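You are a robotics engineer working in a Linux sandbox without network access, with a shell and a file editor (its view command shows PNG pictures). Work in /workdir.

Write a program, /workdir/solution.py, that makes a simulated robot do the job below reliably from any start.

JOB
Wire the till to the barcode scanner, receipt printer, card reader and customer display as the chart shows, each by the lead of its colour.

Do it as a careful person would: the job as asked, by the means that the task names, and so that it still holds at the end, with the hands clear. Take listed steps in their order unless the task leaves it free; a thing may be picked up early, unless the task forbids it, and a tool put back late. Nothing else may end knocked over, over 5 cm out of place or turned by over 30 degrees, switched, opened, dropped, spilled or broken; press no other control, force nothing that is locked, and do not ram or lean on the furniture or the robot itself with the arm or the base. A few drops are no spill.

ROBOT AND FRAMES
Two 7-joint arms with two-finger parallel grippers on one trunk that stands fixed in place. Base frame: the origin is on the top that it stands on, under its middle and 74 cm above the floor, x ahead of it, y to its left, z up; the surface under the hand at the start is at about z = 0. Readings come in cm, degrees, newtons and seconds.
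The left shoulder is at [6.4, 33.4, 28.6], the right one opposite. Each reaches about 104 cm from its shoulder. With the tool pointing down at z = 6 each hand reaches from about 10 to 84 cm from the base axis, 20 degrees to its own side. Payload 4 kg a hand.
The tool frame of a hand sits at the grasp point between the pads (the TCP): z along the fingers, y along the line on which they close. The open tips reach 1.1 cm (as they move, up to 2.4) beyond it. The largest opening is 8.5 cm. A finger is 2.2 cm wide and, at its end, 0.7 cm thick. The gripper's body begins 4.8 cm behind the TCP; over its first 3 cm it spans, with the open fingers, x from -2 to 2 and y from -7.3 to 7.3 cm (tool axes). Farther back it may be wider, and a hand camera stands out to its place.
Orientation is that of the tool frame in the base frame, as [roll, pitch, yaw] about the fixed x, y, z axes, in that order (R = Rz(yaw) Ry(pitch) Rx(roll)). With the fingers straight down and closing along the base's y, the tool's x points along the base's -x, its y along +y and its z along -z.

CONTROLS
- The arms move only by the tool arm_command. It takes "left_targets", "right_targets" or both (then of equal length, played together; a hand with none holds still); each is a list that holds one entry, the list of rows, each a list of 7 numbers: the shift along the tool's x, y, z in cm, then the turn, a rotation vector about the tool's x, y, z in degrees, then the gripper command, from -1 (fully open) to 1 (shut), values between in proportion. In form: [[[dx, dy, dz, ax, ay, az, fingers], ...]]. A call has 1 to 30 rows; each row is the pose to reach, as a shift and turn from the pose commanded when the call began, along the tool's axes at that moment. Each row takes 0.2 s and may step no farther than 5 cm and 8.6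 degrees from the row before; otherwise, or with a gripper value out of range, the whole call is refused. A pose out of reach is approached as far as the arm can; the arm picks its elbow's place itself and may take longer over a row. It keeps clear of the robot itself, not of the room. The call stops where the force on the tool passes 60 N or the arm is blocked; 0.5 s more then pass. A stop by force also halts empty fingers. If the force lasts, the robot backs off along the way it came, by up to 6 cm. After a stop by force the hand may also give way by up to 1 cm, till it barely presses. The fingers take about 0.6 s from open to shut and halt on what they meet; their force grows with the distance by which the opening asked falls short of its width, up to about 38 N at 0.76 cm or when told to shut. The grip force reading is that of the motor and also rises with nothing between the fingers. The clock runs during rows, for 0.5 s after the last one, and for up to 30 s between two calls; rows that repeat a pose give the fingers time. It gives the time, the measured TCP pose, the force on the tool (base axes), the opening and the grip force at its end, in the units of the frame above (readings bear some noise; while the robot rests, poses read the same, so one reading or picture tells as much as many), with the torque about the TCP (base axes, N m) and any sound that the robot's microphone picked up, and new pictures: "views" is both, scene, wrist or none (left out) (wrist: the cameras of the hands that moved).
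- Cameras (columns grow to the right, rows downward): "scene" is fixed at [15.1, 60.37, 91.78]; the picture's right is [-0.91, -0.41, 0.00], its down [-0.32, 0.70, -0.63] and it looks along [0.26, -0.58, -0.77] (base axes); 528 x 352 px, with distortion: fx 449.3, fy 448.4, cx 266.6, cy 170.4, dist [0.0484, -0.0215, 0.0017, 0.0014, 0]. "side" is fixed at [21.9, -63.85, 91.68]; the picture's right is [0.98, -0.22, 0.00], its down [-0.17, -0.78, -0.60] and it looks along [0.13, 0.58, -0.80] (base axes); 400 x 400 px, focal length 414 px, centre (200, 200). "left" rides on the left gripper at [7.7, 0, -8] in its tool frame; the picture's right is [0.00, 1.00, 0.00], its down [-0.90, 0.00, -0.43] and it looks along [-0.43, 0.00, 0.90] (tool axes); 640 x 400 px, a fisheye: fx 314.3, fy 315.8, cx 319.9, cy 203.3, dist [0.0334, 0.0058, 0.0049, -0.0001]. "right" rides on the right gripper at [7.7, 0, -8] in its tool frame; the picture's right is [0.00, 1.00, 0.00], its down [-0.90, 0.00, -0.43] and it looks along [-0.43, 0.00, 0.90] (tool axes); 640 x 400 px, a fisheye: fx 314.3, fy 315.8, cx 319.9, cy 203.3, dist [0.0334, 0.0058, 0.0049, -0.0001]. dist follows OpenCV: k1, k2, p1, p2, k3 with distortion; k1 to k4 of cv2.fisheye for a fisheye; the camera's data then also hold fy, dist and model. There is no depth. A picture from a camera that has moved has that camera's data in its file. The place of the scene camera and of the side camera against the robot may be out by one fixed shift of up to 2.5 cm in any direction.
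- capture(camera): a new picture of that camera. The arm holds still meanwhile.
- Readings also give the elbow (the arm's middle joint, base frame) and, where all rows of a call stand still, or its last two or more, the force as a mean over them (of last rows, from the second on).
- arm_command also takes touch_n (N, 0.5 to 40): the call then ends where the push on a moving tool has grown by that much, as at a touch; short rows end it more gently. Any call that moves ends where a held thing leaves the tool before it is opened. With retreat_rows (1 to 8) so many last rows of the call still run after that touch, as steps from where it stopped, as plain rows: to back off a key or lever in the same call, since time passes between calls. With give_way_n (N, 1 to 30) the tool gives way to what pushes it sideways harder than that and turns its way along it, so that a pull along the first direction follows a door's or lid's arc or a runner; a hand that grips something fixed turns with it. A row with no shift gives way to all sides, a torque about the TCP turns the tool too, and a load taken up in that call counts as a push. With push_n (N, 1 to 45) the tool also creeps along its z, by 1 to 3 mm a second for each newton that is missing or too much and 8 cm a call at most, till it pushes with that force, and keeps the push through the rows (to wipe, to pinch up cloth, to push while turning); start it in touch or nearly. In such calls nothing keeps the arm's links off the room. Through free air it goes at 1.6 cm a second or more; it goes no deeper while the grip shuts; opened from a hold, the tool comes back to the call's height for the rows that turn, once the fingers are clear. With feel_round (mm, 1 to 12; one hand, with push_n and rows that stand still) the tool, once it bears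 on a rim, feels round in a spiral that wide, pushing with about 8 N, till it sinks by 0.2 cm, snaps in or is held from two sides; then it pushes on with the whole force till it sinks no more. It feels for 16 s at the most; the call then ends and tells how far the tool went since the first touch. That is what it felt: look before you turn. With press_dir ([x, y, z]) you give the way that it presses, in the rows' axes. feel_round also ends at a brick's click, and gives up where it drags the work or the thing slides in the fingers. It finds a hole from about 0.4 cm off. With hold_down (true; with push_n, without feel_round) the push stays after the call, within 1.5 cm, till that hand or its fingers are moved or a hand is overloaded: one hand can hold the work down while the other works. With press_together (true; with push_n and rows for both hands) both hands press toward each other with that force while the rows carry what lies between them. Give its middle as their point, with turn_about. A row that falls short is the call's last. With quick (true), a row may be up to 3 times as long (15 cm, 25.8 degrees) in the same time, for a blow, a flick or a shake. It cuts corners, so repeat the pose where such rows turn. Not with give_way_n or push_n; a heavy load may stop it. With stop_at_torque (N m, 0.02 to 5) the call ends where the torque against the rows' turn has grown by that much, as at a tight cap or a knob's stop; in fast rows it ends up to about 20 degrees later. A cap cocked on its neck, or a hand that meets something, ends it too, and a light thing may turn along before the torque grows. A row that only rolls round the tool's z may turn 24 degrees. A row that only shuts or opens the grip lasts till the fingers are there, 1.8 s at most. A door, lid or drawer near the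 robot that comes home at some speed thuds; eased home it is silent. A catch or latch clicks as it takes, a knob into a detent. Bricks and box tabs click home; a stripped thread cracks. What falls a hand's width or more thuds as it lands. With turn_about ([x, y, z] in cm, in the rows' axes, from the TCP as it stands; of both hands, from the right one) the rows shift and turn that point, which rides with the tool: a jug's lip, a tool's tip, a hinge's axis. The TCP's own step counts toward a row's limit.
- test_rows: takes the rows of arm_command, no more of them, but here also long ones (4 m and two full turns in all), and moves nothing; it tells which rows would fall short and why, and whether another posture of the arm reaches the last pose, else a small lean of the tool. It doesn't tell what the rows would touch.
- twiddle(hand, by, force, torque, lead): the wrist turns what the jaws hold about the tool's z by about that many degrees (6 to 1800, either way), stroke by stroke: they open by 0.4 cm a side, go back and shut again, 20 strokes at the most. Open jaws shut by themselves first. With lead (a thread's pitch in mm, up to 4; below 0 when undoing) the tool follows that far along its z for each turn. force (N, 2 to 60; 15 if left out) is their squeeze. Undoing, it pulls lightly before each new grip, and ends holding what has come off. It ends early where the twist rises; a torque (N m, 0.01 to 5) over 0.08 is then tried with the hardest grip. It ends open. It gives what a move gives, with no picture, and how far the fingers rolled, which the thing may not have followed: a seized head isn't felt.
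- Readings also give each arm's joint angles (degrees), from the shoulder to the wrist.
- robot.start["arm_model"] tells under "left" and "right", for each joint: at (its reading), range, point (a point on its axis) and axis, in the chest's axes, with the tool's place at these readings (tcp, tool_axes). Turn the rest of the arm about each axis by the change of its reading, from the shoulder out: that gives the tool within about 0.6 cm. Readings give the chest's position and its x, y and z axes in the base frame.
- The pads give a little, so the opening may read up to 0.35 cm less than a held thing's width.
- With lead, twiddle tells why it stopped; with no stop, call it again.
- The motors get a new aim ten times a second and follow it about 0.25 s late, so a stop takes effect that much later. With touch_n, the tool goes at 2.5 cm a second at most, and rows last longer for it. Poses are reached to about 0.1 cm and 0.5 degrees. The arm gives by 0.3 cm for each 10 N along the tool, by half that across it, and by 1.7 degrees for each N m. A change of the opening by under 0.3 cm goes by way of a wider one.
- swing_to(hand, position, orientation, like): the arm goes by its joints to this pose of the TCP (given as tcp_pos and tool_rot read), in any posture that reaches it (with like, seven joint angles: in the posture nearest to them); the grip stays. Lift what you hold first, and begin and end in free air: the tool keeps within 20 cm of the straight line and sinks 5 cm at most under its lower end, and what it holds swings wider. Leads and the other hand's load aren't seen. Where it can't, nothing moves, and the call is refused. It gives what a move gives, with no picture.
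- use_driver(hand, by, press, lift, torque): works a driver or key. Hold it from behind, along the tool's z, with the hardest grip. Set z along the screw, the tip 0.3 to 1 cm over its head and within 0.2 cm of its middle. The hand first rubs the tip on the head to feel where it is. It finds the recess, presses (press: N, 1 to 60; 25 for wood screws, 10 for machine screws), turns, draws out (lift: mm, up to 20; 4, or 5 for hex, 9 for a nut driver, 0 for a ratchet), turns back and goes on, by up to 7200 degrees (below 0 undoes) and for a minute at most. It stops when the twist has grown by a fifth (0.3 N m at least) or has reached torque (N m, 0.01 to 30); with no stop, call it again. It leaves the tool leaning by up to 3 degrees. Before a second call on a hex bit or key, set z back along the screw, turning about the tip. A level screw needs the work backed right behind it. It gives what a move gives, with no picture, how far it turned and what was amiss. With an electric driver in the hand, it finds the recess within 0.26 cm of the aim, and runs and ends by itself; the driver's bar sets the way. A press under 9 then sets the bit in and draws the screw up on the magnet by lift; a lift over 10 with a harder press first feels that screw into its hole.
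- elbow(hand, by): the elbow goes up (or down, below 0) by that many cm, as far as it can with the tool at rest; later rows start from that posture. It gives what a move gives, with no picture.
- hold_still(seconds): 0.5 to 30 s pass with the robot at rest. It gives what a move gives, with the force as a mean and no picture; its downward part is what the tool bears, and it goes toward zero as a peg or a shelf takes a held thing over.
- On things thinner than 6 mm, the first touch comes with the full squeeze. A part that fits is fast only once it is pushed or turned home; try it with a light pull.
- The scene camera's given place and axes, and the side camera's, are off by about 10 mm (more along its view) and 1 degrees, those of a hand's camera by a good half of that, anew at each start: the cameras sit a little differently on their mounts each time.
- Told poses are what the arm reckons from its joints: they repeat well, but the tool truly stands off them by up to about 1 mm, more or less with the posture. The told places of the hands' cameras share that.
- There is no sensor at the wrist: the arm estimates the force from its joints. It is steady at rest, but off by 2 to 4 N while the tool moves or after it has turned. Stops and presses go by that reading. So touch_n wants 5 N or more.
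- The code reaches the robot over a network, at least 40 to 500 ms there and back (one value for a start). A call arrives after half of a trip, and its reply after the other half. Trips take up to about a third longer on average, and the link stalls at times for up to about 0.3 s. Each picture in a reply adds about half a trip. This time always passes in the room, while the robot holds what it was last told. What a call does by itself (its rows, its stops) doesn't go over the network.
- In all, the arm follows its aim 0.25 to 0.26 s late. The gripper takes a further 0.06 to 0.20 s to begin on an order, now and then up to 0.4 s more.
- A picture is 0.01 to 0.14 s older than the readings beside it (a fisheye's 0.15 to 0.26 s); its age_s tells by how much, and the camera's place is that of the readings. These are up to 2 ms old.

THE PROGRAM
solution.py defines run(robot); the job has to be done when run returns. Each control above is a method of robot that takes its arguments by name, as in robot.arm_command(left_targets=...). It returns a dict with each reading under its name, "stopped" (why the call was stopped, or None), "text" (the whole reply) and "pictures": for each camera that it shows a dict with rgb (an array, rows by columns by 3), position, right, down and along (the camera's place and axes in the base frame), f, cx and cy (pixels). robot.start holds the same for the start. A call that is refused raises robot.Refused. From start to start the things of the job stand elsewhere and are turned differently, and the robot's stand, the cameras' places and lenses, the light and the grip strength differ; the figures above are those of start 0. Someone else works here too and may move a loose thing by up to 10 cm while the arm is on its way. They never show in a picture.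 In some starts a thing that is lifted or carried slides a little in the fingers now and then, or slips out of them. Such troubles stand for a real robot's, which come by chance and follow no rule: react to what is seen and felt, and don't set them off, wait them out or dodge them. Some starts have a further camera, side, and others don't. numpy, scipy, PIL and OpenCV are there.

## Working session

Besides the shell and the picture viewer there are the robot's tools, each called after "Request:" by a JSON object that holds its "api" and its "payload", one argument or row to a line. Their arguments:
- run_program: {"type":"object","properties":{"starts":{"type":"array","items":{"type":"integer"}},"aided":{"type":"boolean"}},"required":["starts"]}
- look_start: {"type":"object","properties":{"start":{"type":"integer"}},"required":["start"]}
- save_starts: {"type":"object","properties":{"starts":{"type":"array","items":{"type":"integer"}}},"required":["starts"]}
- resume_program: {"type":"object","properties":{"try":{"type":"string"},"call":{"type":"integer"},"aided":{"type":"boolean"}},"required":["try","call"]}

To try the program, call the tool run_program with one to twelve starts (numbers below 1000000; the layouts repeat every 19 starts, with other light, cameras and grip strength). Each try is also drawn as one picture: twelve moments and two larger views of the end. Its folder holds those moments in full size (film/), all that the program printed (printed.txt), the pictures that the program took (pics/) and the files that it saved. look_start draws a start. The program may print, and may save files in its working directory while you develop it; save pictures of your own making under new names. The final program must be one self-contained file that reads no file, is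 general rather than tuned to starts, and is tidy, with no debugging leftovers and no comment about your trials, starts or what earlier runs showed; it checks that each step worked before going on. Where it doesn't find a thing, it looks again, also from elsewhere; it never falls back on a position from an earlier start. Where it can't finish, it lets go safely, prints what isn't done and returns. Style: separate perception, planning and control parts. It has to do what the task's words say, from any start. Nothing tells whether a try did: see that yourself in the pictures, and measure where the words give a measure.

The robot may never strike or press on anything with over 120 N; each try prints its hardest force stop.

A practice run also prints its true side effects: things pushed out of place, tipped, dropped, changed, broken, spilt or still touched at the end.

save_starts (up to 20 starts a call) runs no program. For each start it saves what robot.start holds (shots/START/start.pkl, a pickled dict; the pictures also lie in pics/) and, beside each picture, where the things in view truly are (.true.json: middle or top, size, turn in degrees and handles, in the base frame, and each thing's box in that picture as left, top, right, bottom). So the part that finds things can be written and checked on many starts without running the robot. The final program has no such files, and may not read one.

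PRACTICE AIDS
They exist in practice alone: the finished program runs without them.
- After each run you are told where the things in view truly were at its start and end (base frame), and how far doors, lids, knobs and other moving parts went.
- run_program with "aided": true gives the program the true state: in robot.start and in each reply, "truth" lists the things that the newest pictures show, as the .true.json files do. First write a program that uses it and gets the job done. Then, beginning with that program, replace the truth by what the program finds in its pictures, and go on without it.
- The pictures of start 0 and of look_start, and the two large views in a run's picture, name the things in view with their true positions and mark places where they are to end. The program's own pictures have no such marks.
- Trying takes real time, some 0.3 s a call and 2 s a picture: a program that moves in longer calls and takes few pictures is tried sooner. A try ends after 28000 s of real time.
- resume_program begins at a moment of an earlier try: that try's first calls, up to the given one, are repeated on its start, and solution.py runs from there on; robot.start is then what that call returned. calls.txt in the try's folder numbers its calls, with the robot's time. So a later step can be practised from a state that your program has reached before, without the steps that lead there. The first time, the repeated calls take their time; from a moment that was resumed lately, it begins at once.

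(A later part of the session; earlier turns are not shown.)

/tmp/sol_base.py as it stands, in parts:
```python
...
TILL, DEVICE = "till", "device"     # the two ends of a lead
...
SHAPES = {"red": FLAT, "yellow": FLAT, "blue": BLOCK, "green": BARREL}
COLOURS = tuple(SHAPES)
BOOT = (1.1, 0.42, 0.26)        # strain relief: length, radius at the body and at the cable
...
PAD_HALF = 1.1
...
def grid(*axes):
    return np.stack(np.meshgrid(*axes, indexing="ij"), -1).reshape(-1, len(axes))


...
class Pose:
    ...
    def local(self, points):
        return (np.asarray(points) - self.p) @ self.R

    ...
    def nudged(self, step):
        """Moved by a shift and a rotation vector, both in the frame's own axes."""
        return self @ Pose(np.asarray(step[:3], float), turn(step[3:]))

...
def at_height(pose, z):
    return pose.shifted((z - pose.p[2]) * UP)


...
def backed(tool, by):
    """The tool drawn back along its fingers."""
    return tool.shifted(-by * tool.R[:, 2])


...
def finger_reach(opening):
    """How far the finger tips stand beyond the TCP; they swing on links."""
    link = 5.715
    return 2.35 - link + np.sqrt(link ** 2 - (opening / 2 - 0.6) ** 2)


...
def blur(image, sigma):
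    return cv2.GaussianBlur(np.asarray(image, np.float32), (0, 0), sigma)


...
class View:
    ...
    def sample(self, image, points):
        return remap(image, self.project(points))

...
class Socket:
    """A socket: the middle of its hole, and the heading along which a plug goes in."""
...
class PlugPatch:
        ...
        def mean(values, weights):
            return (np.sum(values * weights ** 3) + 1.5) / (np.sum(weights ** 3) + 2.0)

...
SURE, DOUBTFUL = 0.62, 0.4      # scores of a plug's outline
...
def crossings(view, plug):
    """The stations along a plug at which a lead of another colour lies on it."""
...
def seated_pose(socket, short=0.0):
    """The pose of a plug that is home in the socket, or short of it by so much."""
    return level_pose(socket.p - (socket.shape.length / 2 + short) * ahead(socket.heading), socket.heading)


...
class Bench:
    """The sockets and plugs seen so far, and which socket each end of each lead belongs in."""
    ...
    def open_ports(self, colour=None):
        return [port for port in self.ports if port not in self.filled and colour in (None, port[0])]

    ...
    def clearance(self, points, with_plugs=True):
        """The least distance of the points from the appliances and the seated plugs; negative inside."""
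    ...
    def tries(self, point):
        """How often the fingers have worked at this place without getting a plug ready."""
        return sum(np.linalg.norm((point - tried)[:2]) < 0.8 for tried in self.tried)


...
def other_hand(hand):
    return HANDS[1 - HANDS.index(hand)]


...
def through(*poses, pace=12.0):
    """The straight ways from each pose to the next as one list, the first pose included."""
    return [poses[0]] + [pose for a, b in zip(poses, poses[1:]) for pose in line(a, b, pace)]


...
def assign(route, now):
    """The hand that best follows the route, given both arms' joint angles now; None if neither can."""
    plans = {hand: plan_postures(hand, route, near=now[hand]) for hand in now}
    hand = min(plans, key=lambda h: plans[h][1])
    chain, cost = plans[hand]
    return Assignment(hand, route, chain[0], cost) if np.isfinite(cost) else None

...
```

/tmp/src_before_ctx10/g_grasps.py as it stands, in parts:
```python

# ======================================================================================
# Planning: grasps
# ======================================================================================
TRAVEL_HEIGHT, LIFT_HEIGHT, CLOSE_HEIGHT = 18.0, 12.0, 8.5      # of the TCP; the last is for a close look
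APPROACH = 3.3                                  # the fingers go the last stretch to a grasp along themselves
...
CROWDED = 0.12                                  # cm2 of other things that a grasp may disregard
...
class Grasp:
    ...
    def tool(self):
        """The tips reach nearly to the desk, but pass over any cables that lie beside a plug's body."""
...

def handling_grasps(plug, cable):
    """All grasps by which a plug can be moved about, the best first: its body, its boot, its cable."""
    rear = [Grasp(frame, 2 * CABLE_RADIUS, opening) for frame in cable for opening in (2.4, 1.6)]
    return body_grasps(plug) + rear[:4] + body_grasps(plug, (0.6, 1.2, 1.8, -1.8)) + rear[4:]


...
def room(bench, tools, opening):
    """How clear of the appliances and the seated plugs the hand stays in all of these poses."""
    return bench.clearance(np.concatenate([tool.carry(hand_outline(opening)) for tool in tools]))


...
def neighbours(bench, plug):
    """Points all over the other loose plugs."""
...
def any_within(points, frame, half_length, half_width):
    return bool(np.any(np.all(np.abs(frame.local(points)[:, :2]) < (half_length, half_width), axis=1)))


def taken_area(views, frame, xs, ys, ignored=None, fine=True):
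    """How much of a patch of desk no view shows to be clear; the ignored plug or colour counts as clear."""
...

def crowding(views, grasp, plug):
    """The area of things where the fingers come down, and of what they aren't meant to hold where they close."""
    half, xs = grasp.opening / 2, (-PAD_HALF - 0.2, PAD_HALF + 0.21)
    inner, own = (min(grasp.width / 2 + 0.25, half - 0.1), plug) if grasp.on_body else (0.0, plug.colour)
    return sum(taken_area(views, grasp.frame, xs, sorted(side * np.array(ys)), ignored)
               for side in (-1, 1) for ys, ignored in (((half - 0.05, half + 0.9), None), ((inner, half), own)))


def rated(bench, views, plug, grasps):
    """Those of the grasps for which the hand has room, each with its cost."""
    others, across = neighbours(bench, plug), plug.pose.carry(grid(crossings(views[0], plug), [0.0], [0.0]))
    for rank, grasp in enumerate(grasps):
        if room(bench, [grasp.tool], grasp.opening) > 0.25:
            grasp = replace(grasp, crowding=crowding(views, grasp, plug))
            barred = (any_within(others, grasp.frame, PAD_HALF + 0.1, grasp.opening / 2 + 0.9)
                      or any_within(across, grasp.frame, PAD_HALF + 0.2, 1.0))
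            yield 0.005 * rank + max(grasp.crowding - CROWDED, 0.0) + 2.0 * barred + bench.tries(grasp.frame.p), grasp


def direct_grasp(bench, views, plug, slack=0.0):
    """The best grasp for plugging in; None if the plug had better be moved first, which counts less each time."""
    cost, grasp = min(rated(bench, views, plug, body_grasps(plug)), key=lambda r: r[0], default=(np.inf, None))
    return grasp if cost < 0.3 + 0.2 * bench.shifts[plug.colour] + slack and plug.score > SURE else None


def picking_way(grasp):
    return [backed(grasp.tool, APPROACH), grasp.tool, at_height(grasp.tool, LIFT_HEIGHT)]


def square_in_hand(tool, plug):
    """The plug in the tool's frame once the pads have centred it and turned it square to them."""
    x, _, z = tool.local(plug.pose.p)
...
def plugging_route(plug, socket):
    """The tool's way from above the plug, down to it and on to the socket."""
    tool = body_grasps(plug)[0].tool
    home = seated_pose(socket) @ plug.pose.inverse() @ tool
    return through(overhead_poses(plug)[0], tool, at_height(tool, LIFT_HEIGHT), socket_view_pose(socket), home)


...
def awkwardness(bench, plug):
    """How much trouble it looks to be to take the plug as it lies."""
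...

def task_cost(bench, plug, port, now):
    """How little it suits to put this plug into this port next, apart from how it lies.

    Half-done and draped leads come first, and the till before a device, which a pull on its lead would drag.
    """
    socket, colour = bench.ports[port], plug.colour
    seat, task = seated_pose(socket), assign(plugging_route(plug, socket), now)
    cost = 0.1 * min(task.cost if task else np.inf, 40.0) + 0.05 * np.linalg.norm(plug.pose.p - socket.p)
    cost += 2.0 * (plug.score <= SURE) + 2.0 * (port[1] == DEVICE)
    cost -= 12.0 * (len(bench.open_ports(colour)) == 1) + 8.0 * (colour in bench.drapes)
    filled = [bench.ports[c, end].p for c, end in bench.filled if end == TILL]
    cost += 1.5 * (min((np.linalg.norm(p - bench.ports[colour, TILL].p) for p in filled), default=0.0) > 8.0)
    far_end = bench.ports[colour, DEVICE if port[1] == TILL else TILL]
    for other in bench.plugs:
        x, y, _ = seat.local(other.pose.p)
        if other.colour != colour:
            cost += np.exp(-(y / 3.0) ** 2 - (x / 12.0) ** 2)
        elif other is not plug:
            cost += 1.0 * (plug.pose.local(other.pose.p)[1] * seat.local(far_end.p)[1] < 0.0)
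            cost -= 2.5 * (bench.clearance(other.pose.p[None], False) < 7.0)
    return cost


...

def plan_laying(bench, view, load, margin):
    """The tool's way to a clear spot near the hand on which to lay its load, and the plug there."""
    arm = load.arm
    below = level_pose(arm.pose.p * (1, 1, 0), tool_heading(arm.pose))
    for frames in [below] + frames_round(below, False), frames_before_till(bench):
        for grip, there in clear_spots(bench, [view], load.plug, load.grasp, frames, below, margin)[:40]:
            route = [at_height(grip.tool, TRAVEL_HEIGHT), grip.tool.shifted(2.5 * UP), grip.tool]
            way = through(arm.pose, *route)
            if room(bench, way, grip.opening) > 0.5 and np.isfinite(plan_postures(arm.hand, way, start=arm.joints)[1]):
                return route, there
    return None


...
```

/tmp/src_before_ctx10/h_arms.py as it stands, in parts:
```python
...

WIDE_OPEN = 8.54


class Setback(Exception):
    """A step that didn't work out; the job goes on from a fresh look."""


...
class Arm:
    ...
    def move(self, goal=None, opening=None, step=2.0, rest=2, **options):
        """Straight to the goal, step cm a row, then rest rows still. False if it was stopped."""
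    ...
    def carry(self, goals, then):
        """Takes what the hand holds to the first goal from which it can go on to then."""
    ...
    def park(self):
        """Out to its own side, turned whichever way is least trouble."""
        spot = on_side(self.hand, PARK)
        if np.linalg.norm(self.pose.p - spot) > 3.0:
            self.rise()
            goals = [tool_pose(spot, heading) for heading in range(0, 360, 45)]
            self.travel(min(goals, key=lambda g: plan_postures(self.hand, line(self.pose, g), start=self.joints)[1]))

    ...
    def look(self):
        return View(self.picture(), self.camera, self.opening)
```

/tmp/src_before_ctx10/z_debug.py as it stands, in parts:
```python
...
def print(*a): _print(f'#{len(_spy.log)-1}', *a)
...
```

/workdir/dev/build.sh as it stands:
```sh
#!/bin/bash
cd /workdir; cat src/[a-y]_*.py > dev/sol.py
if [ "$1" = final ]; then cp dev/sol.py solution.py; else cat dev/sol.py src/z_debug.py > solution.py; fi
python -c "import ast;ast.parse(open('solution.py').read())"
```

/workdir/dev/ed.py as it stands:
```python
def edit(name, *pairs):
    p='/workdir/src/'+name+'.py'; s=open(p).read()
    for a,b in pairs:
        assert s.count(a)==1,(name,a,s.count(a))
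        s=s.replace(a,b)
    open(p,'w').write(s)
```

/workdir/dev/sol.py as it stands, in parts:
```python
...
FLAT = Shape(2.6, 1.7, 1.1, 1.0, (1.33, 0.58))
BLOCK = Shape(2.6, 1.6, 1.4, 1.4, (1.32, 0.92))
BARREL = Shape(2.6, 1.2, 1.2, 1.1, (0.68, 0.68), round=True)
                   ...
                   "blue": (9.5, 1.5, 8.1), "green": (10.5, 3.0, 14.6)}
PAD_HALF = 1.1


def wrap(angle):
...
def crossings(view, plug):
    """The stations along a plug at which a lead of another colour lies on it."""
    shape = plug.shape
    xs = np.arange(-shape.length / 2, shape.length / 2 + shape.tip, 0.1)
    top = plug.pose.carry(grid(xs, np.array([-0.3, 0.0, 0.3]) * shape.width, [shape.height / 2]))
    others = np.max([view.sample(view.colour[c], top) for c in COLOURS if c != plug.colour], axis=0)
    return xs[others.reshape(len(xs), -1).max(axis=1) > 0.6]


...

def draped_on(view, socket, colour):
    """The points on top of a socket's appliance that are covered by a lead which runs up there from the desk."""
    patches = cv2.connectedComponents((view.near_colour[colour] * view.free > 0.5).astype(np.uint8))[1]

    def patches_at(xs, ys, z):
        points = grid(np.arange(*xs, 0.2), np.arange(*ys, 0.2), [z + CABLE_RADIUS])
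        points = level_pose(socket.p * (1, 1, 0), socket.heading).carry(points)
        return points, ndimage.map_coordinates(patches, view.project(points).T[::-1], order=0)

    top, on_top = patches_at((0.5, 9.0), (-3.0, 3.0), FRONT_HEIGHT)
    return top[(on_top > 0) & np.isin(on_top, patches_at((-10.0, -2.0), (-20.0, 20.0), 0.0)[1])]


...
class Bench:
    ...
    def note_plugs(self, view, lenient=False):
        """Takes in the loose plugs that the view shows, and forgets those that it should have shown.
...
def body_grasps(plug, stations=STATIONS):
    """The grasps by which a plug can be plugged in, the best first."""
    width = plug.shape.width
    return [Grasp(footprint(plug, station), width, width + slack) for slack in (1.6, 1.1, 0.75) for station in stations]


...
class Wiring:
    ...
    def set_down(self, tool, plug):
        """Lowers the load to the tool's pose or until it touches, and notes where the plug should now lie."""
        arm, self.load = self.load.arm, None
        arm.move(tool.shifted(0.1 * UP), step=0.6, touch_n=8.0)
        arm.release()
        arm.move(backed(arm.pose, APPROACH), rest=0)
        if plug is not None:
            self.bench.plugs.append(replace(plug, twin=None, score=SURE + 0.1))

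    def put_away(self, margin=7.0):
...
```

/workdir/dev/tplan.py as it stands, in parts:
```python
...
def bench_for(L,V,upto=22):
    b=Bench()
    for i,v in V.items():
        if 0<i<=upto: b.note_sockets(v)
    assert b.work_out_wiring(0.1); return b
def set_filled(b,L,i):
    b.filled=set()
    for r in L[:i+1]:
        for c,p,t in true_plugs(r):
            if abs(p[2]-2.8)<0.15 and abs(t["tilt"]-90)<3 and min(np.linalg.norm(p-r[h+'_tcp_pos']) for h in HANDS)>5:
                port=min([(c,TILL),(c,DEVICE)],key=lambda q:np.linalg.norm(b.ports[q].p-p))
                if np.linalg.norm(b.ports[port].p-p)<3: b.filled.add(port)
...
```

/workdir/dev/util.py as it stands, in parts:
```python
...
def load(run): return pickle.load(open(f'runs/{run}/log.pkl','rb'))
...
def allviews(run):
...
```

```bash
cd /workdir && python - <<'E'
import sys; sys.path[:0]=['dev']
from util import *
seen=pickle.load(open('/tmp/lay.pkl','rb'))
for k in sorted(seen):
    s,_,ports,P,_,_=max(seen[k],key=lambda e:len(e[3]))
    b=Bench()
    for port,(p,h) in ports.items(): b.ports[port]=Socket(p,h,SHAPES[port[0]],0.1,np.zeros(2))
    out=[]
    for c in COLOURS:
        own=[b.clearance(p[None],False) for cc,p,t in P if cc==c]
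        seats=[seated_pose(b.ports[c,e]) for e in (TILL,DEVICE)]
        caged=sum(np.exp(-(y/4)**4-(x/9)**4) for seat in seats for cc,p,t in P if cc!=c for x,y,_ in [seat.local(p)])
        out.append(f"{c[0]} {np.round(own).astype(int).tolist()!s:9} {caged:.1f} ={np.mean(own)+4*caged:4.0f}")
    print(k,' | '.join(out),'   ',[(e[0],''.join(f'{c[0]}{e[5][c]}' for c in e[4])) for e in seen[k]])
E
```

```text
0 r [16, 21]  1.2 =  23 | y [6, 10]   1.0 =  12 | b [15, 20]  0.9 =  21 | g [5, 10]   0.3 =   9     [(38, 'g0y0r0b1'), (95, 'g1r1b0y2')]
1 r [14, 18]  0.5 =  18 | y [5, 9]    0.8 =  10 | b [19, 23]  0.0 =  21 | g [8, 13]   1.5 =  16     [(39, 'y1g0r1b0'), (58, 'b0y1r2g4')]
2 r [15, 19]  0.0 =  17 | y [3, 8]    1.0 =  10 | b [12, 16]  1.2 =  19 | g [4, 9]    0.7 =   9     [(40, 'g1r0b0y1'), (59, 'y1g106b1r1'), (116, 'y1g101b1r4'), (97, 'y1g2b1r3')]
3 r [13, 18]  0.0 =  16 | y [2, 7]    2.1 =  13 | b [5, 10]   0.8 =  10 | g [7, 12]   1.3 =  15     [(41, 'b2y0r0g0'), (79, 'y0r0g0b3')]
4 r [8, 13]   0.0 =  11 | y [6, 9]    0.5 =  10 | b [18, 23]  2.2 =  29 | g [4, 9]    1.1 =  11     [(42, 'y2g1b0r0')]
5 r [18, 22]  0.9 =  23 | y [6, 10]   1.7 =  15 | b [7, 12]   0.1 =  10 | g [6, 10]   1.0 =  12     [(43, 'y1g0b106r1'), (62, 'y0g0r0b1')]
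6 r [15, 20]  0.0 =  17 | y [5, 9]    0.1 =   8 | b [17, 21]  1.3 =  24 | g [8, 12]   0.0 =  10     [(44, 'y0b0r1g2'), (63, 'y0b0r1g0'), (101, 'y0b0r5g200')]
7 r [21, 25]  0.3 =  24 | y [10, 14]  0.0 =  12 | b [18, 22]  0.8 =  23 | g [8, 13]   0.4 =  12     [(45, 'g101r1b1y0'), (64, 'g2y2b1r2'), (102, 'g1r4b0y118')]
8 r [15, 20]  0.0 =  18 | y [4, 9]    0.0 =   6 | b [17, 22]  1.4 =  25 | g [7, 12]   0.2 =  10     [(46, 'g0r0b1y1')]
9 r [18, 22]  0.5 =  22 | y [9, 13]   0.4 =  13 | b [15, 20]  0.4 =  19 | g [7, 11]   0.0 =   9     [(47, 'y0b0r0g0'), (104, 'y0r0g4b1')]
10 r [10, 15]  0.0 =  12 | y [7, 11]   0.9 =  13 | b [17, 22]  0.3 =  21 | g [7, 12]   0.2 =  11     [(48, 'y0b1g1r1'), (67, 'r1g0y1b1'), (105, 'r102g1y2b2')]
11 r [12, 16]  0.4 =  15 | y [5, 10]   0.0 =   7 | b [16, 21]  1.4 =  24 | g [4, 9]    0.0 =   6     [(49, 'y1r0g121'), (68, 'y1g4r0b103'), (106, 'y1g4r0b2')]
12 r [15, 19]  0.0 =  17 | y [2, 7]    0.2 =   5 | b [15, 19]  0.0 =  17 | g [4, 9]    1.9 =  14     [(31, 'r0g1b0y3')]
13 r [19, 23]  1.1 =  25 | y [5, 9]    1.4 =  13 | b [17, 22]  0.1 =  20 | g [5, 10]   0.9 =  11     [(32, 'y105g0r0b1'), (51, 'y2g1r2b0'), (70, 'y2b0g4r0'), (89, 'y2b0r0g5'), (108, 'y1b0r0g1')]
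14 r [14, 17]  0.1 =  16 | y [11, 16]  1.1 =  18 | b [10, 15]  0.3 =  14 | g [8, 13]   0.0 =  10     [(33, 'g0r2b0y2'), (52, 'g0b0r4y0'), (109, 'g0r312b0y110')]
15 r [16, 20]  1.0 =  22 | y [5, 9]    0.9 =  10 | b [17, 22]  1.2 =  24 | g [8, 12]   0.0 =  10     [(34, 'y1b0r0g1')]
16 r [19, 23]  0.2 =  22 | y [11, 15]  0.2 =  14 | b [17, 20]  0.2 =  20 | g [4, 9]    0.0 =   6     [(35, 'r0g1b0y0')]
17 r [19, 23]  1.3 =  26 | y [4, 9]    0.4 =   8 | b [12, 17]  0.9 =  18 | g [7, 11]   0.0 =   9     [(36, 'y1b0r0g2')]
18 r [15, 19]  1.3 =  22 | y [6, 10]   0.9 =  12 | b [18, 23]  0.4 =  22 | g [8, 12]   0.1 =  10     [(37, 'y6'), (56, 'y6b0r1g0'), (75, 'y8b0r1g0'), (94, 'y0b0r2g3')]
```

```bash
cd /workdir && python - <<'E'
import sys; sys.path[:0]=['dev']
from ed import edit
edit('d_plugs',
('''    """The stations along a plug at which a lead of another colour lies on it."""
    shape = plug.shape
    xs = np.arange(-shape.length / 2, shape.length / 2 + shape.tip, 0.1)
    top = plug.pose.carry(grid(xs, np.array([-0.3, 0.0, 0.3]) * shape.width, [shape.height / 2]))
    others = np.max([view.sample(view.colour[c], top) for c in COLOURS if c != plug.colour], axis=0)
''','''    """The stations along a plug, from its boot to its tip, at which a lead of another colour lies on it."""
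    shape = plug.shape
    xs = np.arange(-shape.length / 2 - BOOT[0] - 0.3, shape.length / 2 + shape.tip, 0.1)
    top = grid(xs, np.array([-0.3, 0.0, 0.3]) * shape.width, [shape.height / 2])
    top[top[:, 0] < -shape.length / 2, 1] *= 0.2
    others = np.max([view.sample(view.colour[c], plug.pose.carry(top)) for c in COLOURS if c != plug.colour], axis=0)
'''),
('''def draped_on(view''','''def snagged(view):
    """Whether a cable hangs across one of the hand's own fingers."""
    tip, pitch = finger_reach(view.opening), 0.05
    ys = view.opening / 2 + np.arange(0.25, 0.6, pitch)
    faces = view.tool.carry(grid([PAD_HALF], np.r_[-ys, ys], np.arange(tip - 5.0, tip - 0.3, pitch)))
    vivid = view.any_colour * (np.ptp(blur(view.rgb, 1.0), axis=2) > 25.0)
    return np.sum(view.sample(vivid, faces) > 0.7) * pitch ** 2 > 0.13


def draped_on(view'''))
s=open('src/g_grasps.py').read()
a=s.index('def crowding(views'); b=s.index('def direct_grasp')
edit('g_grasps',(s[a:b],'''def crowding(views, grasp, plug):
    """The areas of things where the fingers come down, of other leads where they close, and of its own lead there."""
    half, xs = grasp.opening / 2, (-PAD_HALF - 0.2, PAD_HALF + 0.21)
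    between = (min(grasp.width / 2 + 0.25, half - 0.1) if grasp.on_body else 0.0, half)

    def taken(ys, ignored=None):
        return sum(taken_area(views, grasp.frame, xs, sorted(side * np.array(ys)), ignored) for side in (-1, 1))

    foreign = taken(between, plug.colour)
    return taken((half - 0.05, half + 0.9)), foreign, max(taken(between, plug) - foreign, 0.0) if grasp.on_body else 0.0


def rated(bench, views, plug, grasps):
    """Those of the grasps for which the hand has room, each with its cost.

    Other cables beside a plug's body lie under the tips and matter little, unless they hang from a plug close by.
    """
    others = neighbours(bench, plug)
    across = plug.pose.carry(grid(np.concatenate([crossings(view, plug) for view in views]), [0.0], [0.0]))
    hanging = any(np.linalg.norm(seat.p - plug.pose.p) < 12.0 for colour in COLOURS for seat in bench.seats(colour))
    for rank, grasp in enumerate(grasps):
        if room(bench, [grasp.tool], grasp.opening) > 0.25:
            under, foreign, own = crowding(views, grasp, plug)
            grasp = replace(grasp, crowding=under + foreign + own)
            risk = grasp.crowding * (1.0 if hanging else 0.5) if grasp.on_body else under + 3.0 * foreign
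            barred = (own > 0.15 or any_within(others, grasp.frame, PAD_HALF + 0.1, grasp.opening / 2 + 0.9)
                      or any_within(across, grasp.frame, PAD_HALF + 0.2, 1.0))
            yield 0.005 * rank + max(risk - CROWDED, 0.0) + 2.0 * barred + bench.tries(grasp.frame.p), grasp


'''))
s=open('src/g_grasps.py').read()
a=s.index('def task_cost('); b=s.index('# ======================================================================================\n# Planning: moving a plug')
edit('g_grasps',(s[a:b],'''def lead_costs(bench):
    """How little it suits to go on with each lead of which a loose plug is known.

    A half-done lead comes first, then a draped one, then those that lie near the row, before others hang over them.
    """
    costs = {}
    for colour in {plug.colour for plug in bench.plugs}:
        own = [bench.clearance(plug.pose.p[None], False) for plug in bench.plugs if plug.colour == colour]
        caged = [seated_pose(bench.ports[port]).local(plug.pose.p)
                 for port, plug in product(bench.open_ports(colour), bench.plugs) if plug.colour != colour]
        costs[colour] = (np.mean(own) + 4.0 * sum(np.exp(-(x / 9.0) ** 4 - (y / 4.0) ** 4) for x, y, _ in caged)
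                         - 20.0 * (colour in bench.drapes))
    return {colour: min(costs.values()) - 12.0 if len(bench.open_ports(colour)) == 1 else cost
            for colour, cost in costs.items()}


def task_cost(bench, plug, port, now):
    """How little it suits to put this plug into this port of its lead, apart from how it lies.

    The till comes before a device, which a pull on its lead would drag.
    """
    socket, colour = bench.ports[port], plug.colour
    seat, task = seated_pose(socket), assign(plugging_route(plug, socket), now)
    cost = 0.1 * min(task.cost if task else np.inf, 40.0) + 0.05 * np.linalg.norm(plug.pose.p - socket.p)
    cost += 2.0 * (plug.score <= SURE) + 2.0 * (port[1] == DEVICE)
    filled = [bench.ports[c, end].p for c, end in bench.filled if end == TILL]
    cost += 1.5 * (min((np.linalg.norm(p - bench.ports[colour, TILL].p) for p in filled), default=0.0) > 8.0)
    far_end = bench.ports[colour, DEVICE if port[1] == TILL else TILL]
    for other in (other for other in bench.plugs if other.colour == colour and other is not plug):
        cost += 1.0 * (plug.pose.local(other.pose.p)[1] * seat.local(far_end.p)[1] < 0.0)
        cost -= 2.5 * (bench.clearance(other.pose.p[None], False) < 7.0)
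    return cost


def next_task(bench, failures, now):
    """The plug and the port to go on with; None if no plug is known for any open port."""
    leads, options = lead_costs(bench), []
    for plug in (plug for plug in bench.plugs if bench.open_ports(plug.colour)):
        cost = leads[plug.colour] + awkwardness(bench, plug)
        options += [(cost + task_cost(bench, plug, port, now) + 3.0 * failures[port], (plug, port))
                    for port in bench.open_ports(plug.colour)]
    return min(options, key=lambda option: option[0])[1] if options else None


'''),
('''def plan_laying(''','''def shaking_route(bench, tool):
    """The way of a wide-open hand, as low as there is room for, that rolls a snagged cable off either finger."""
    for z in np.arange(LIFT_HEIGHT - 2.0, 30.0, 3.0):
        route = [at_height(tool, z).nudged([0.0, 0.0, 0.0, roll, 0.0, 0.0]) for roll in (0.0, 30.0, -30.0, 0.0)]
        if room(bench, through(*route, pace=4.0), WIDE_OPEN) > 0.5:
            return route
    return []


def plan_laying('''))
edit('h_arms',('''WIDE_OPEN = 8.54


class Setback''','''class Setback'''))
edit('a_head',('PAD_HALF = 1.1\n','PAD_HALF = 1.1\nWIDE_OPEN = 8.54\n'))
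edit('i_job',('''        arm.move(backed(arm.pose, APPROACH), rest=0)
        if plug is not None:
            self.bench.plugs.append(replace(plug, twin=None, score=SURE + 0.1))
''','''        arm.move(backed(arm.pose, CLOSE_HEIGHT - 2.5), rest=0)
        if plug is not None:
            self.bench.plugs.append(replace(plug, twin=None, score=SURE + 0.1))
        if snagged(arm.look()):
            print("  snagged")
            self.rig.arms[other_hand(arm.hand)].park()
            for pose in shaking_route(self.bench, arm.pose):
                arm.move(pose, touch_n=15.0)
                arm.move(opening=WIDE_OPEN)
'''))
E
sed -n 1,14p src/h_arms.py; dev/build.sh; cat dev/trap.py; python - <<'E'
import pickle
r=pickle.load(open('/tmp/snag.pkl','rb')); print(len(r),[(round(float(a),2),ru,i) for a,b,ru,i,f in r[:30]])
E
```

```text
# ======================================================================================
# Control: the arms
# ======================================================================================

class Setback(Exception):
    """A step that didn't work out; the job goes on from a fresh look."""


class Rig:
    """The robot: its two arms, its latest readings and what it has heard."""

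    def __init__(self, robot):
        self.robot, self.reply, self.sounds = robot, robot.start, []
from util import *
import re
out=[]
for d in sorted(glob.glob('runs/01[25]_*')+glob.glob('runs/02*_*')):
    if not os.path.exists(d+'/slim.pkl') or d.endswith('015_start49'): continue
    run=d[5:8].lstrip('0')+'s'+d.split('start')[1]
    T=open(d+'/printed.txt').read().splitlines(); cases=[]; shift=False
    for j,l in enumerate(T):
        m=re.match(r"#\d+ \('(\w+)', '\w+'\) \[",l)
        if m: shift=False; col=m[1]
        if '  shift' in l: shift=True
        m=re.search(r'#(\d+)\s+grip \[(.*?)\] ([\d.]+) ([\d.]+) width ([\d.]+)',l)
        if m and not shift and abs(float(m[5])-SHAPES[col].width)<0.14: cases.append((int(m[1]),col,float(m[2].split()[0]),float(m[3]),float(m[4])))
    L,V=allviews(run); ids=sorted(V)
    for i,col,st,op,cr in cases:
        b=[k for k in ids if k<i][-2:]; a=[k for k in ids if k>i][:1]
        if not a: continue
        vs=[V[k] for k in b]; va=V[a[0]]; h=vs[1].hand
        if va.hand!=h or vs[1].tool.p[2]>9.5: continue
        tool=tp(L[i],h); fr=level_pose(tool.p*(1,1,0),tool_heading(tool)); sh=SHAPES[col]
        pl=Plug(col,at_height(fr.nudged([-st,0,0,0,0,0]),sh.height/2))
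        half,xs=op/2,(-1.3,1.31); inner=min(sh.width/2+0.25,half-0.1)
        under=sum(taken_area(vs,fr,xs,sorted(s*np.array((half-0.05,half+0.9)))) for s in(-1,1))
        inside=sum(taken_area(vs,fr,xs,sorted(s*np.array((inner,half))),pl) for s in(-1,1))
        # foreign colour on or just beside the plug, within the pads
        pts=fr.carry(grid(np.arange(-1.3,1.31,0.2),np.arange(-inner,inner+.01,0.12),np.arange(0.5,2.6,0.3)))
        f=np.min([np.max([v.sample(v.near_colour[c],pts) for c in COLOURS if c!=col],axis=0) for v in vs],axis=0)>0.5
        top=f.reshape(-1,7).any(axis=1).sum()*0.024
        # carried: thick foreign colour between the pads afterwards
        q=va.tool.carry(grid(np.arange(-1,1.6,0.1),np.arange(-sh.width/2,sh.width/2,0.1),np.arange(-1.5,2.0,0.2)))
        car=max(va.sample(va.depth_inside[c],q).max() for c in COLOURS if c!=col)
        out.append((run,i,col,cr,round(under,2),round(inside,2),round(top,2),round(float(car),1),L[b[1]]['pictures'][h]['file'],L[a[0]]['pictures'][h]['file']))
pickle.dump(out,open('/tmp/trap.pkl','wb'))
sel=sorted([o for o in out if o[3]>0.2 or o[6]>0.1],key=lambda o:-(o[5]+o[6]))
print(len(out),len(sel)); ims=[]
for o in sel[:48]:
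    pr=[(255*(cv2.imread(f)[::-1,::-1][y:y+230,245:395]/255)**.7).astype(np.uint8) for f,y in zip(o[-2:],(110,40))]
    im=np.hstack(pr); cv2.putText(im,f'{o[0]}#{o[1]} u{o[4]} i{o[5]} t{o[6]}',(2,224),0,0.48,(0,255,255),1); cv2.rectangle(im,(0,0),(299,229),(255,255,255)); ims.append(im)
montage(ims,6)
2323 [(0.86, '21s109', 327), (0.83, '21s109', 323), (0.76, '21s109', 331), (0.66, '15s49', 188), (0.58, '21s109', 339), (0.58, '15s49', 236), (0.46, '21s109', 325), (0.45, '15s49', 622), (0.39, '12s32', 464), (0.39, '15s49', 644), (0.29, '15s49', 483), (0.29, '15s49', 195), (0.28, '21s109', 321), (0.27, '15s49', 332), (0.26, '15s49', 323), (0.25, '15s49', 229), (0.24, '21s109', 329), (0.24, '21s109', 333), (0.22, '15s49', 605), (0.21, '15s49', 334), (0.2, '15s49', 447), (0.19, '15s49', 548), (0.18, '15s49', 568), (0.18, '15s49', 433), (0.18, '15s49', 583), (0.17, '15s49', 385), (0.16, '15s49', 307), (0.15, '15s49', 570), (0.14, '15s49', 435), (0.14, '15s49', 305)]
```

```bash
cd /workdir && sed -i 's/^# Control: the arms\n//' src/h_arms.py && cat > dev/tcmp.py <<'E'
from util import *
from tplan import bench_for,set_filled
import re,importlib.util
src=''.join(open(f).read() for f in sorted(glob.glob('/tmp/src_before_ctx10/[a-y]_*.py')))
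import types; old=types.ModuleType('old'); sys.modules['old']=old; exec(src,old.__dict__)
import sol
for n in 'Pose Plug Shape SHAPES FLAT BLOCK BARREL Grasp'.split(): setattr(old,n,getattr(sol,n))
C=Counter()
for run in sys.argv[1:]:
    L,V=allviews(run); b=bench_for(L,V,30); d=glob.glob(f"runs/{int(run.split('s')[0]):03d}_start{run.split('s')[1]}")[0]
    for m in re.finditer(r"#(\d+) \('(\w+)', '(\w+)'\) \[([^\]]*)\] -?\d+ [\d.]+ \(",open(d+'/printed.txt').read()):
        i=min([k for k in V if k>int(m[1])],default=None)
        if i is None: continue
        v=V[i]; set_filled(b,L,i); b.plugs=[]; b.note_plugs(v)
        P=[p for p in b.plugs if p.colour==m[2] and np.linalg.norm(p.pose.p-np.array(m[4].split(),float))<2.5]
        if not P: continue
        p=P[0]; o=min(old.rated(b,[v],p,body_grasps(p)),key=lambda r:r[0],default=(9,None)); n=min(rated(b,[v],p,body_grasps(p)),key=lambda r:r[0],default=(9,None))
        k=(o[0]<0.9,n[0]<0.9); C[k]+=1
        if k[0]!=k[1]: print(run,i,p.colour,round(o[0],2),round(n[0],2),o[1] and np.round(crowding([v],o[1],p),2),crossings(v,p).round(1)[[0,-1]] if len(crossings(v,p)) else '')
    print(run,[(i,) for i,v in V.items() if v.reply[v.hand+'_finger_force']<5 and snagged(v)],flush=True)
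print(C)
E
ls runs | grep ^021; timeout 560 python dev/tcmp.py 21s101 21s102 21s104 21s105 21s106 21s108 21s109 21s94 21s95 21s97 2>&1 | grep -v wiring
```

```text
021_start101
021_start102
021_start104
021_start105
021_start106
021_start108
021_start109
021_start113
021_start116
021_start95
021_start97
021_start98
21s101 []
21s102 65 green 0.53 2.21 [0.   0.   0.65] 
21s102 []
21s104 []
21s105 57 red 0.24 2.24 [0.   0.   0.34] 
21s105 []
21s106 []
21s108 []
21s109 160 red 1.0 0.45 [0.24 0.86 0.  ] 
21s109 257 yellow 1.27 0.58 [0.   1.37 0.  ] 
21s109 [(321,), (323,), (325,), (327,), (329,), (331,), (333,), (339,)]
Traceback (most recent call last):
  File "/workdir/dev/tcmp.py", line 10, in <module>
    L,V=allviews(run); b=bench_for(L,V,30); d=glob.glob(f"runs/{int(run.split('s')[0]):03d}_start{run.split('s')[1]}")[0]
        ~~~~~~~~^^^^^
  File "/workdir/dev/util.py", line 41, in allviews
    L=rgbify(slim(run)); V={}
             ~~~~^^^^^
  File "/workdir/dev/util.py", line 26, in slim
    n,_,s=str(run).partition("s"); d=glob.glob(f"runs/{int(n):03d}_start{s or chr(42)}")[0]
                                     ~~~~~~~~~~~~~~~~~~~~~~~~~~~~~~~~~~~~~~~~~~~~~~~~~~~^^^
IndexError: list index out of range
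```

```bash
cd /workdir && python - <<'E'
import sys; sys.path[:0]=['dev']
from ed import edit
edit('h_arms',('''# ======================================================================================

class Setback''','''# ======================================================================================

class Setback'''))
E
dev/build.sh && cp -r src /tmp/src_023
```

```text
(no output)
```

Request:
{"api": "run_program", "payload": {
  "starts": [120,121,128,135,125,127,132,115,118,119,124,117]
}}

```text
start 120: the simulator could not run this start; take another

start 121: the program ran to its end; ended at 823 s after 354 calls; force stops 0; side effects: none; picture: runs/023_start121/film.png
truly, at the start (base frame, cm): red lead middle [28.4, -7.4, 0.3]; red plug middle [22.2, 8.2, 0.6], turned 30.0 degrees; red plug middle [18.0, 5.8, 0.6], turned 30.0 degrees; yellow lead middle [33.8, -13.2, 0.4]; yellow plug middle [32.8, 3.5, 0.6], turned 12.0 degrees; yellow plug middle [28.5, 2.5, 0.6], turned 23.0 degrees; blue lead middle [22.2, 35.2, 0.5]; blue plug middle [24.6, 18.3, 0.7], turned -180.0 degrees; blue plug middle [19.8, 18.4, 0.7], turned -180.0 degrees; green lead middle [24.7, 27.0, 0.3]; green plug middle [34.4, 13.4, 0.6], turned -160.0 degrees; green plug middle [30.2, 10.9, 0.6], turned -152.0 degrees; barcode scanner middle [49.5, 46.0, 6.6], turned -90.0 degrees; receipt printer middle [47.6, 31.4, 4.7], turned -88.0 degrees; card reader middle [46.7, -10.1, 4.0], turned -89.0 degrees; till middle [49.5, 10.0, 9.7], turned -90.0 degrees
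truly, at the end (base frame, cm): red lead middle [31.3, 26.5, 1.3]; red plug middle [41.7, 46.0, 2.8], turned -90.0 degrees; red plug middle [41.6, 7.1, 2.8], turned -90.0 degrees; yellow lead middle [26.3, 18.8, 1.0]; yellow plug middle [41.6, 18.7, 2.8], turned -90.0 degrees; yellow plug middle [40.0, 31.1, 2.8], turned -88.0 degrees; blue lead middle [28.6, 4.2, 1.3]; blue plug middle [41.8, -9.9, 2.8], turned -91.0 degrees; blue plug middle [41.8, 12.9, 2.8], turned -90.0 degrees; green lead middle [28.6, -11.8, 1.2]; green plug middle [41.7, 1.2, 2.8], turned -90.0 degrees; green plug middle [41.6, -25.1, 2.7], turned -89.0 degrees; receipt printer middle [47.9, 31.4, 4.7], turned -88.0 degrees; barcode scanner middle [49.6, 46.0, 6.6], turned -90.0 degrees; till middle [49.6, 10.0, 9.7], turned -90.0 degrees; wiring chart middle [70.5, 43.0, 13.3], turned -87.0 degrees
.04 -0.1   0.5  -0.04] [-5.1, -0.9, -1.6] 
      #194 arm_command snap None
#194   push {'push_n': 20.0} [ 2.79  0.22 -0.03 -0.1   1.4   0.16] [-20.4, 3.4, 1.9] snap
#198   check ('blue', 'device') [-0.25  0.06 -1.37]
#198 ('red', 'till') [17.4  5.7  0.6] 120 0.79 ('left', 7.1)
#204   shift 0.12 [18.7  4.   2.8] [23.9 13.7  2.8] left 0.91
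#209   grip [-1.8  0.   0. ] 3.3 0.26 width 1.72
#216 ('red', 'till') [23.  15.2  0.6] 122 0.72 ('right', 9.2)
#225   shift 0.1 [22.5 16.6  2.5] [24.8 19.9  2.5] right 0.9
#230   grip [ 1.2  0.  -0. ] 3.3 0.1 width 1.72
#237 ('red', 'till') [25.3 18.9  0.6] 115 0.72 ('right', 3.4)
#246   grip [-0.3  0.   0. ] 3.3 0.0 width 1.72
#250   sight True [42.81  7.14  2.84] -0.0 [42.86  7.12  2.83] -0.0
#253   slip [0.1  0.85] 1.72
#253   line up [ 0.03 -0.06 -0.    0.    0.   -0.  ]
      #256 arm_command snap None
#256   push {'push_n': 20.0} [ 0.1   0.02 -0.03 -0.4   1.2   0.25] [-19.1, -4.6, 2.9] snap
#260   check ('red', 'till') [ 0.03 -0.02  0.35]
#260 ('red', 'device') [20.1 17.5  0.5] 170 0.91 None
#262   shift 0.02 [21.3 17.5  2.8] [24.4 15.   2.8] right 0.93
#267   grip [-1.  0.  0.] 3.3 0.19 width 1.72
#274 ('red', 'device') [23.5 14.5  0.6] -154 0.72 ('left', 9.5)
#285   stale [(array([23.9, 19.8,  0.6]), 146, 0.94)]
#285 ('red', 'device') [23.9 19.8  0.6] 146 0.94 None
#287   shift 0.0 [24.1 19.5  2.5] [29.5 22.1  2.5] right 0.94
#298   grip [-0.4  0.  -0. ] 3.3 0.0 width 1.72
#305 ('red', 'device') [29.2 22.3  0.6] 146 0.72 ('left', 12.4)
#314   stale [(array([29.1, 22.7,  0.6]), 121, 0.94)]
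#314 ('red', 'device') [29.1 22.7  0.6] 121 0.94 ('left', 11.4)
#322   grip [-0.4  0.  -0. ] 3.3 0.0 width 1.72
#328   sight True [42.91 45.95  2.79] -0.3 [42.91 45.97  2.8 ] -0.2
#331   slip [-0.1  -0.44] 1.72
#331   line up [ 0.03  0.02 -0.    0.    0.    0.  ]
      #334 arm_command snap None
#334   push {'push_n': 20.0} [-0.1   0.02  0.03 -0.2   1.1   0.41] [-18.8, -0.5, 6.0] snap
#338   check ('red', 'device') [-0.15  0.01  0.19]
#342   check ('green', 'device') [-0.01 -0.01 -0.09]
#342   check ('blue', 'device') [ 0.04  0.07 -1.43]
#345   check ('green', 'till') [ 0.04 -0.01  0.74]
#345   check ('blue', 'till') [ 0.04 -0.02  0.92]
#345   check ('yellow', 'till') [ 0.1  -0.01  0.97]
#347   check ('red', 'till') [ 0.01 -0.03  0.45]
#354   check ('yellow', 'device') [ 0.02  0.02 -0.27]
#354   check ('red', 'device') [0.02 0.01 0.45]
#354 All four leads are plugged in at both ends.
wall 2183 cpu 127 sim 822.9 calls 355 pics 67

start 128: the program ran to its end; ended at 1668 s after 668 calls; force stops 0; side effects: none; picture: runs/023_start128/film.png
truly, at the start (base frame, cm): red lead middle [18.0, -1.5, 0.3]; red plug middle [24.2, 14.1, 0.6], turned -14.0 degrees; red plug middle [19.6, 15.2, 0.6], turned -14.0 degrees; yellow lead middle [22.7, 11.2, 0.6]; yellow plug middle [36.5, 20.3, 0.6], turned -48.0 degrees; yellow plug middle [33.3, 23.9, 0.6], turned -48.0 degrees; blue lead middle [62.6, 44.8, 0.4]; blue plug middle [49.4, 34.2, 0.7], turned 122.0 degrees; blue plug middle [46.8, 38.3, 0.7], turned 121.0 degrees; green lead middle [56.5, 34.5, 0.3]; green plug middle [44.0, 23.0, 0.6], turned 126.0 degrees; green plug middle [41.6, 27.2, 0.6], turned 125.0 degrees; card reader middle [32.1, -5.2, 4.0], turned -150.0 degrees; till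 middle [49.1, 7.4, 9.7], turned -135.0 degrees; customer display middle [24.7, -17.0, 7.3], turned -135.0 degrees; receipt printer middle [62.8, 23.5, 4.7], turned -137.0 degrees
truly, at the end (base frame, cm): red lead middle [47.7, 26.5, 3.2]; red plug middle [41.5, 10.9, 2.8], turned 44.0 degrees; red plug middle [67.4, 36.9, 2.8], turned -133.0 degrees; yellow lead middle [43.7, 26.5, 4.1]; yellow plug middle [57.4, 29.3, 2.8], turned 43.0 degrees; yellow plug middle [49.7, 19.1, 2.8], turned -136.0 degrees; blue lead middle [35.4, 18.6, 2.3]; blue plug middle [28.8, 0.6, 2.8], turned -150.0 degrees; blue plug middle [45.8, 14.9, 2.8], turned -135.0 degrees; green lead middle [29.9, 10.0, 1.2]; green plug middle [37.4, 6.9, 2.8], turned -137.0 degrees; green plug middle [19.3, -11.3, 2.8], turned -138.0 degrees; receipt printer middle [62.8, 23.5, 4.7], turned -137.0 degrees; barcode scanner middle [73.1, 31.3, 6.6], turned -135.0 degrees; till middle [49.2, 7.3, 9.7], turned -135.0 degrees; till roll middle [29.0, -43.1, 3.3], turned -110.0 degrees
07
#545   handover None
#549   put away [32.9 29.8  0.6]
#555   SETBACK there was no room to turn the yellow plug over
#556 ('yellow', 'device') [32.9 29.8  0.6] 27 0.72 ('left', 7.2)
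#564   grip [-0.4 -0.  -0. ] 3.3 0.0 width 1.88
#564   roll 59.25483465334081
#570   grip [-0.4 -0.  -0. ] 2.3 0.0 width 1.8
#574   sight True [58.31 28.41  2.79] -46.8 [58.31 28.41  2.79] -46.7
#577   slip [-0.69 15.91] 1.8
#577   SETBACK the yellow plug has slipped in the fingers
#579   put away [53.9 38.8  1. ]
#586 ('yellow', 'device') [53.9 38.8  1. ] -46 0.72 ('left', 3.7)
#595   grip [-0.4  0.   0. ] 3.3 0.0 width 1.97
#595   roll 15.501641396353454
#601   grip [-0.4  0.   0. ] 2.3 0.0 width 1.88
#601   SETBACK the fingers don't hold the yellow plug by its sides
#603   put away [53.  38.4  0.8]
#610 ('yellow', 'device') [53.  38.4  0.8] -26 0.72 ('left', 3.0)
#618   grip [-0.7  0.  -0. ] 3.3 0.0 width 2.0
#618   roll 37.721020779987306
#624   grip [-0.3  0.  -0. ] 2.3 0.0 width 1.71
#628   sight True [58.31 28.41  2.79] -46.7 [58.31 28.4   2.79] -46.9
#631   slip [ 0.1  -0.43] 1.71
#631   line up [ 0.05 -0.   -0.    0.    0.    0.  ]
#634   push {'push_n': 20.0} [-0.42 -0.01  0.09 -0.2   1.1  -0.11] [-15.7, 9.7, 6.9] 
      #635 arm_command snap None
#635   push {'push_n': 20.0} [-0.07  0.01  0.07 -0.2   1.1  -0.11] [-15.2, 11.3, 7.0] snap
#639   check ('yellow', 'device') [ 0.07  0.03 -0.21]
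#642   check ('green', 'device') [ 0.14  0.09 -3.34]
#642   check ('blue', 'device') [-0.    0.04 -0.  ]
#644   check ('green', 'till') [ 0.14  0.15 -2.17]
#644   check ('blue', 'till') [ 0.18  0.2  -2.3 ]
#644   check ('yellow', 'till') [ 0.06  0.19 -0.69]
#646   check ('red', 'till') [ 0.02  0.04 -0.35]
#648   check ('yellow', 'device') [-0.01 -0.01  0.03]
#648   check ('red', 'device') [ 0.02 -0.02  1.2 ]
#648   press ('blue', 'till') 0.18300664557768087 left
#655   pressed [ 0.06 -0.02  0.05 -0.1   1.1   0.07] [-12.4, 7.1, 6.8]
#659   check ('blue', 'till') [-0.03  0.05 -0.  ]
#662   check ('green', 'device') [ 0.13  0.11 -3.45]
#662   check ('blue', 'device') [-0.    0.06 -0.34]
#664   check ('green', 'till') [ 0.09  0.11 -1.99]
#664   check ('blue', 'till') [-0.02  0.09  0.32]
#664   check ('yellow', 'till') [ 0.04  0.17 -0.82]
#666   check ('red', 'till') [ 0.02  0.02 -0.33]
#668   check ('yellow', 'device') [-0.04  0.01 -0.16]
#668   check ('red', 'device') [ 0.   -0.    1.31]
#668 All four leads are plugged in at both ends.
wall 3548 cpu 246 sim 1667.6 calls 669 pics 141

start 135: the program ran to its end; ended at 895 s after 331 calls; force stops 0; side effects: none; picture: runs/023_start135/film.png
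truly, at the start (base frame, cm): red lead middle [22.3, 12.1, 0.3]; red plug middle [34.0, 24.6, 0.6], turned -17.0 degrees; red plug middle [29.4, 26.0, 0.6], turned -17.0 degrees; yellow lead middle [20.2, -3.8, 0.3]; yellow plug middle [32.9, 7.8, 0.6], turned -23.0 degrees; yellow plug middle [28.5, 9.6, 0.6], turned -23.0 degrees; blue lead middle [52.1, 50.2, 0.3]; blue plug middle [47.5, 33.9, 0.7], turned 157.0 degrees; blue plug middle [43.1, 35.7, 0.7], turned 158.0 degrees; green lead middle [48.4, 38.0, 0.3]; green plug middle [45.5, 21.3, 0.6], turned 163.0 degrees; green plug middle [40.9, 22.9, 0.6], turned 162.0 degrees; card reader middle [34.3, -7.4, 4.0], turned -135.0 degrees; till middle [48.5, 9.1, 9.7], turned -136.0 degrees; customer display middle [24.7, -17.0, 7.3], turned -135.0 degrees; barcode scanner middle [72.3, 33.7, 6.6], turned -135.0 degrees
truly, at the end (base frame, cm): red lead middle [45.0, 35.2, 1.1]; red plug middle [41.0, 12.6, 2.8], turned -136.0 degrees; red plug middle [67.7, 38.3, 2.8], turned -135.0 degrees; yellow lead middle [43.9, 36.2, 1.1]; yellow plug middle [59.5, 28.9, 2.8], turned -135.0 degrees; yellow plug middle [49.3, 20.7, 2.8], turned -136.0 degrees; blue lead middle [26.0, 18.4, 0.9]; blue plug middle [45.3, 16.5, 2.8], turned -136.0 degrees; blue plug middle [28.9, -2.0, 2.8], turned -135.0 degrees; green lead middle [18.3, 8.0, 1.0]; green plug middle [19.2, -11.4, 2.8], turned -136.0 degrees; green plug middle [36.9, 8.6, 2.7], turned -136.0 degrees; receipt printer middle [65.1, 23.3, 4.7], turned -135.0 degrees; barcode scanner middle [73.3, 32.7, 6.6], turned -135.0 degrees; till middle [48.7, 8.9, 9.7], turned -136.0 degrees; till roll middle [29.0, -43.1, 3.3], turned -110.0 degrees
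  2.5] [50.  30.4  2.5] left 0.95
#184   grip [ 1.2  0.  -0. ] 3.2 0.0 width 1.6
#191 ('blue', 'till') [50.4 31.5  0.7] -112 0.72 ('left', 3.4)
#200   grip [-0.4  0.  -0. ] 3.2 0.0 width 1.6
#204   sight True [45.88 15.91  2.78] -45.4 [45.91 15.85  2.78] -45.4
#207   slip [-0.01 -1.19] 1.6
#207   line up [ 0.26  0.01 -0.    0.    0.   -0.  ]
      #210 arm_command snap None
#210   push {'push_n': 20.0} [-0.11  0.03 -0.04 -0.3   1.5   0.21] [-11.8, 13.9, 5.2] snap
#214   check ('blue', 'till') [-0.02 -0.06 -0.36]
#214 ('blue', 'device') [43.5 35.6  0.7] -77 0.95 ('left', 4.5)
#222   grip [-0.1  0.  -0. ] 3.2 0.48 width 1.6
#226   sight True [29.6  -2.68  2.79] -44.9 [29.57 -2.7   2.79] -45.1
#229   slip [-0.09  0.5 ] 1.6
#229   line up [ 0.04 -0.02 -0.    0.    0.    0.  ]
      #232 arm_command snap None
#232   push {'push_n': 20.0} [-0.05 -0.12 -0.01  0.3   1.8  -0.14] [-14.6, 15.5, 9.1] snap
#236   check ('blue', 'device') [-0.12  0.06  0.17]
#236 ('red', 'till') [34.  24.8  0.6] 72 0.93 ('left', 7.3)
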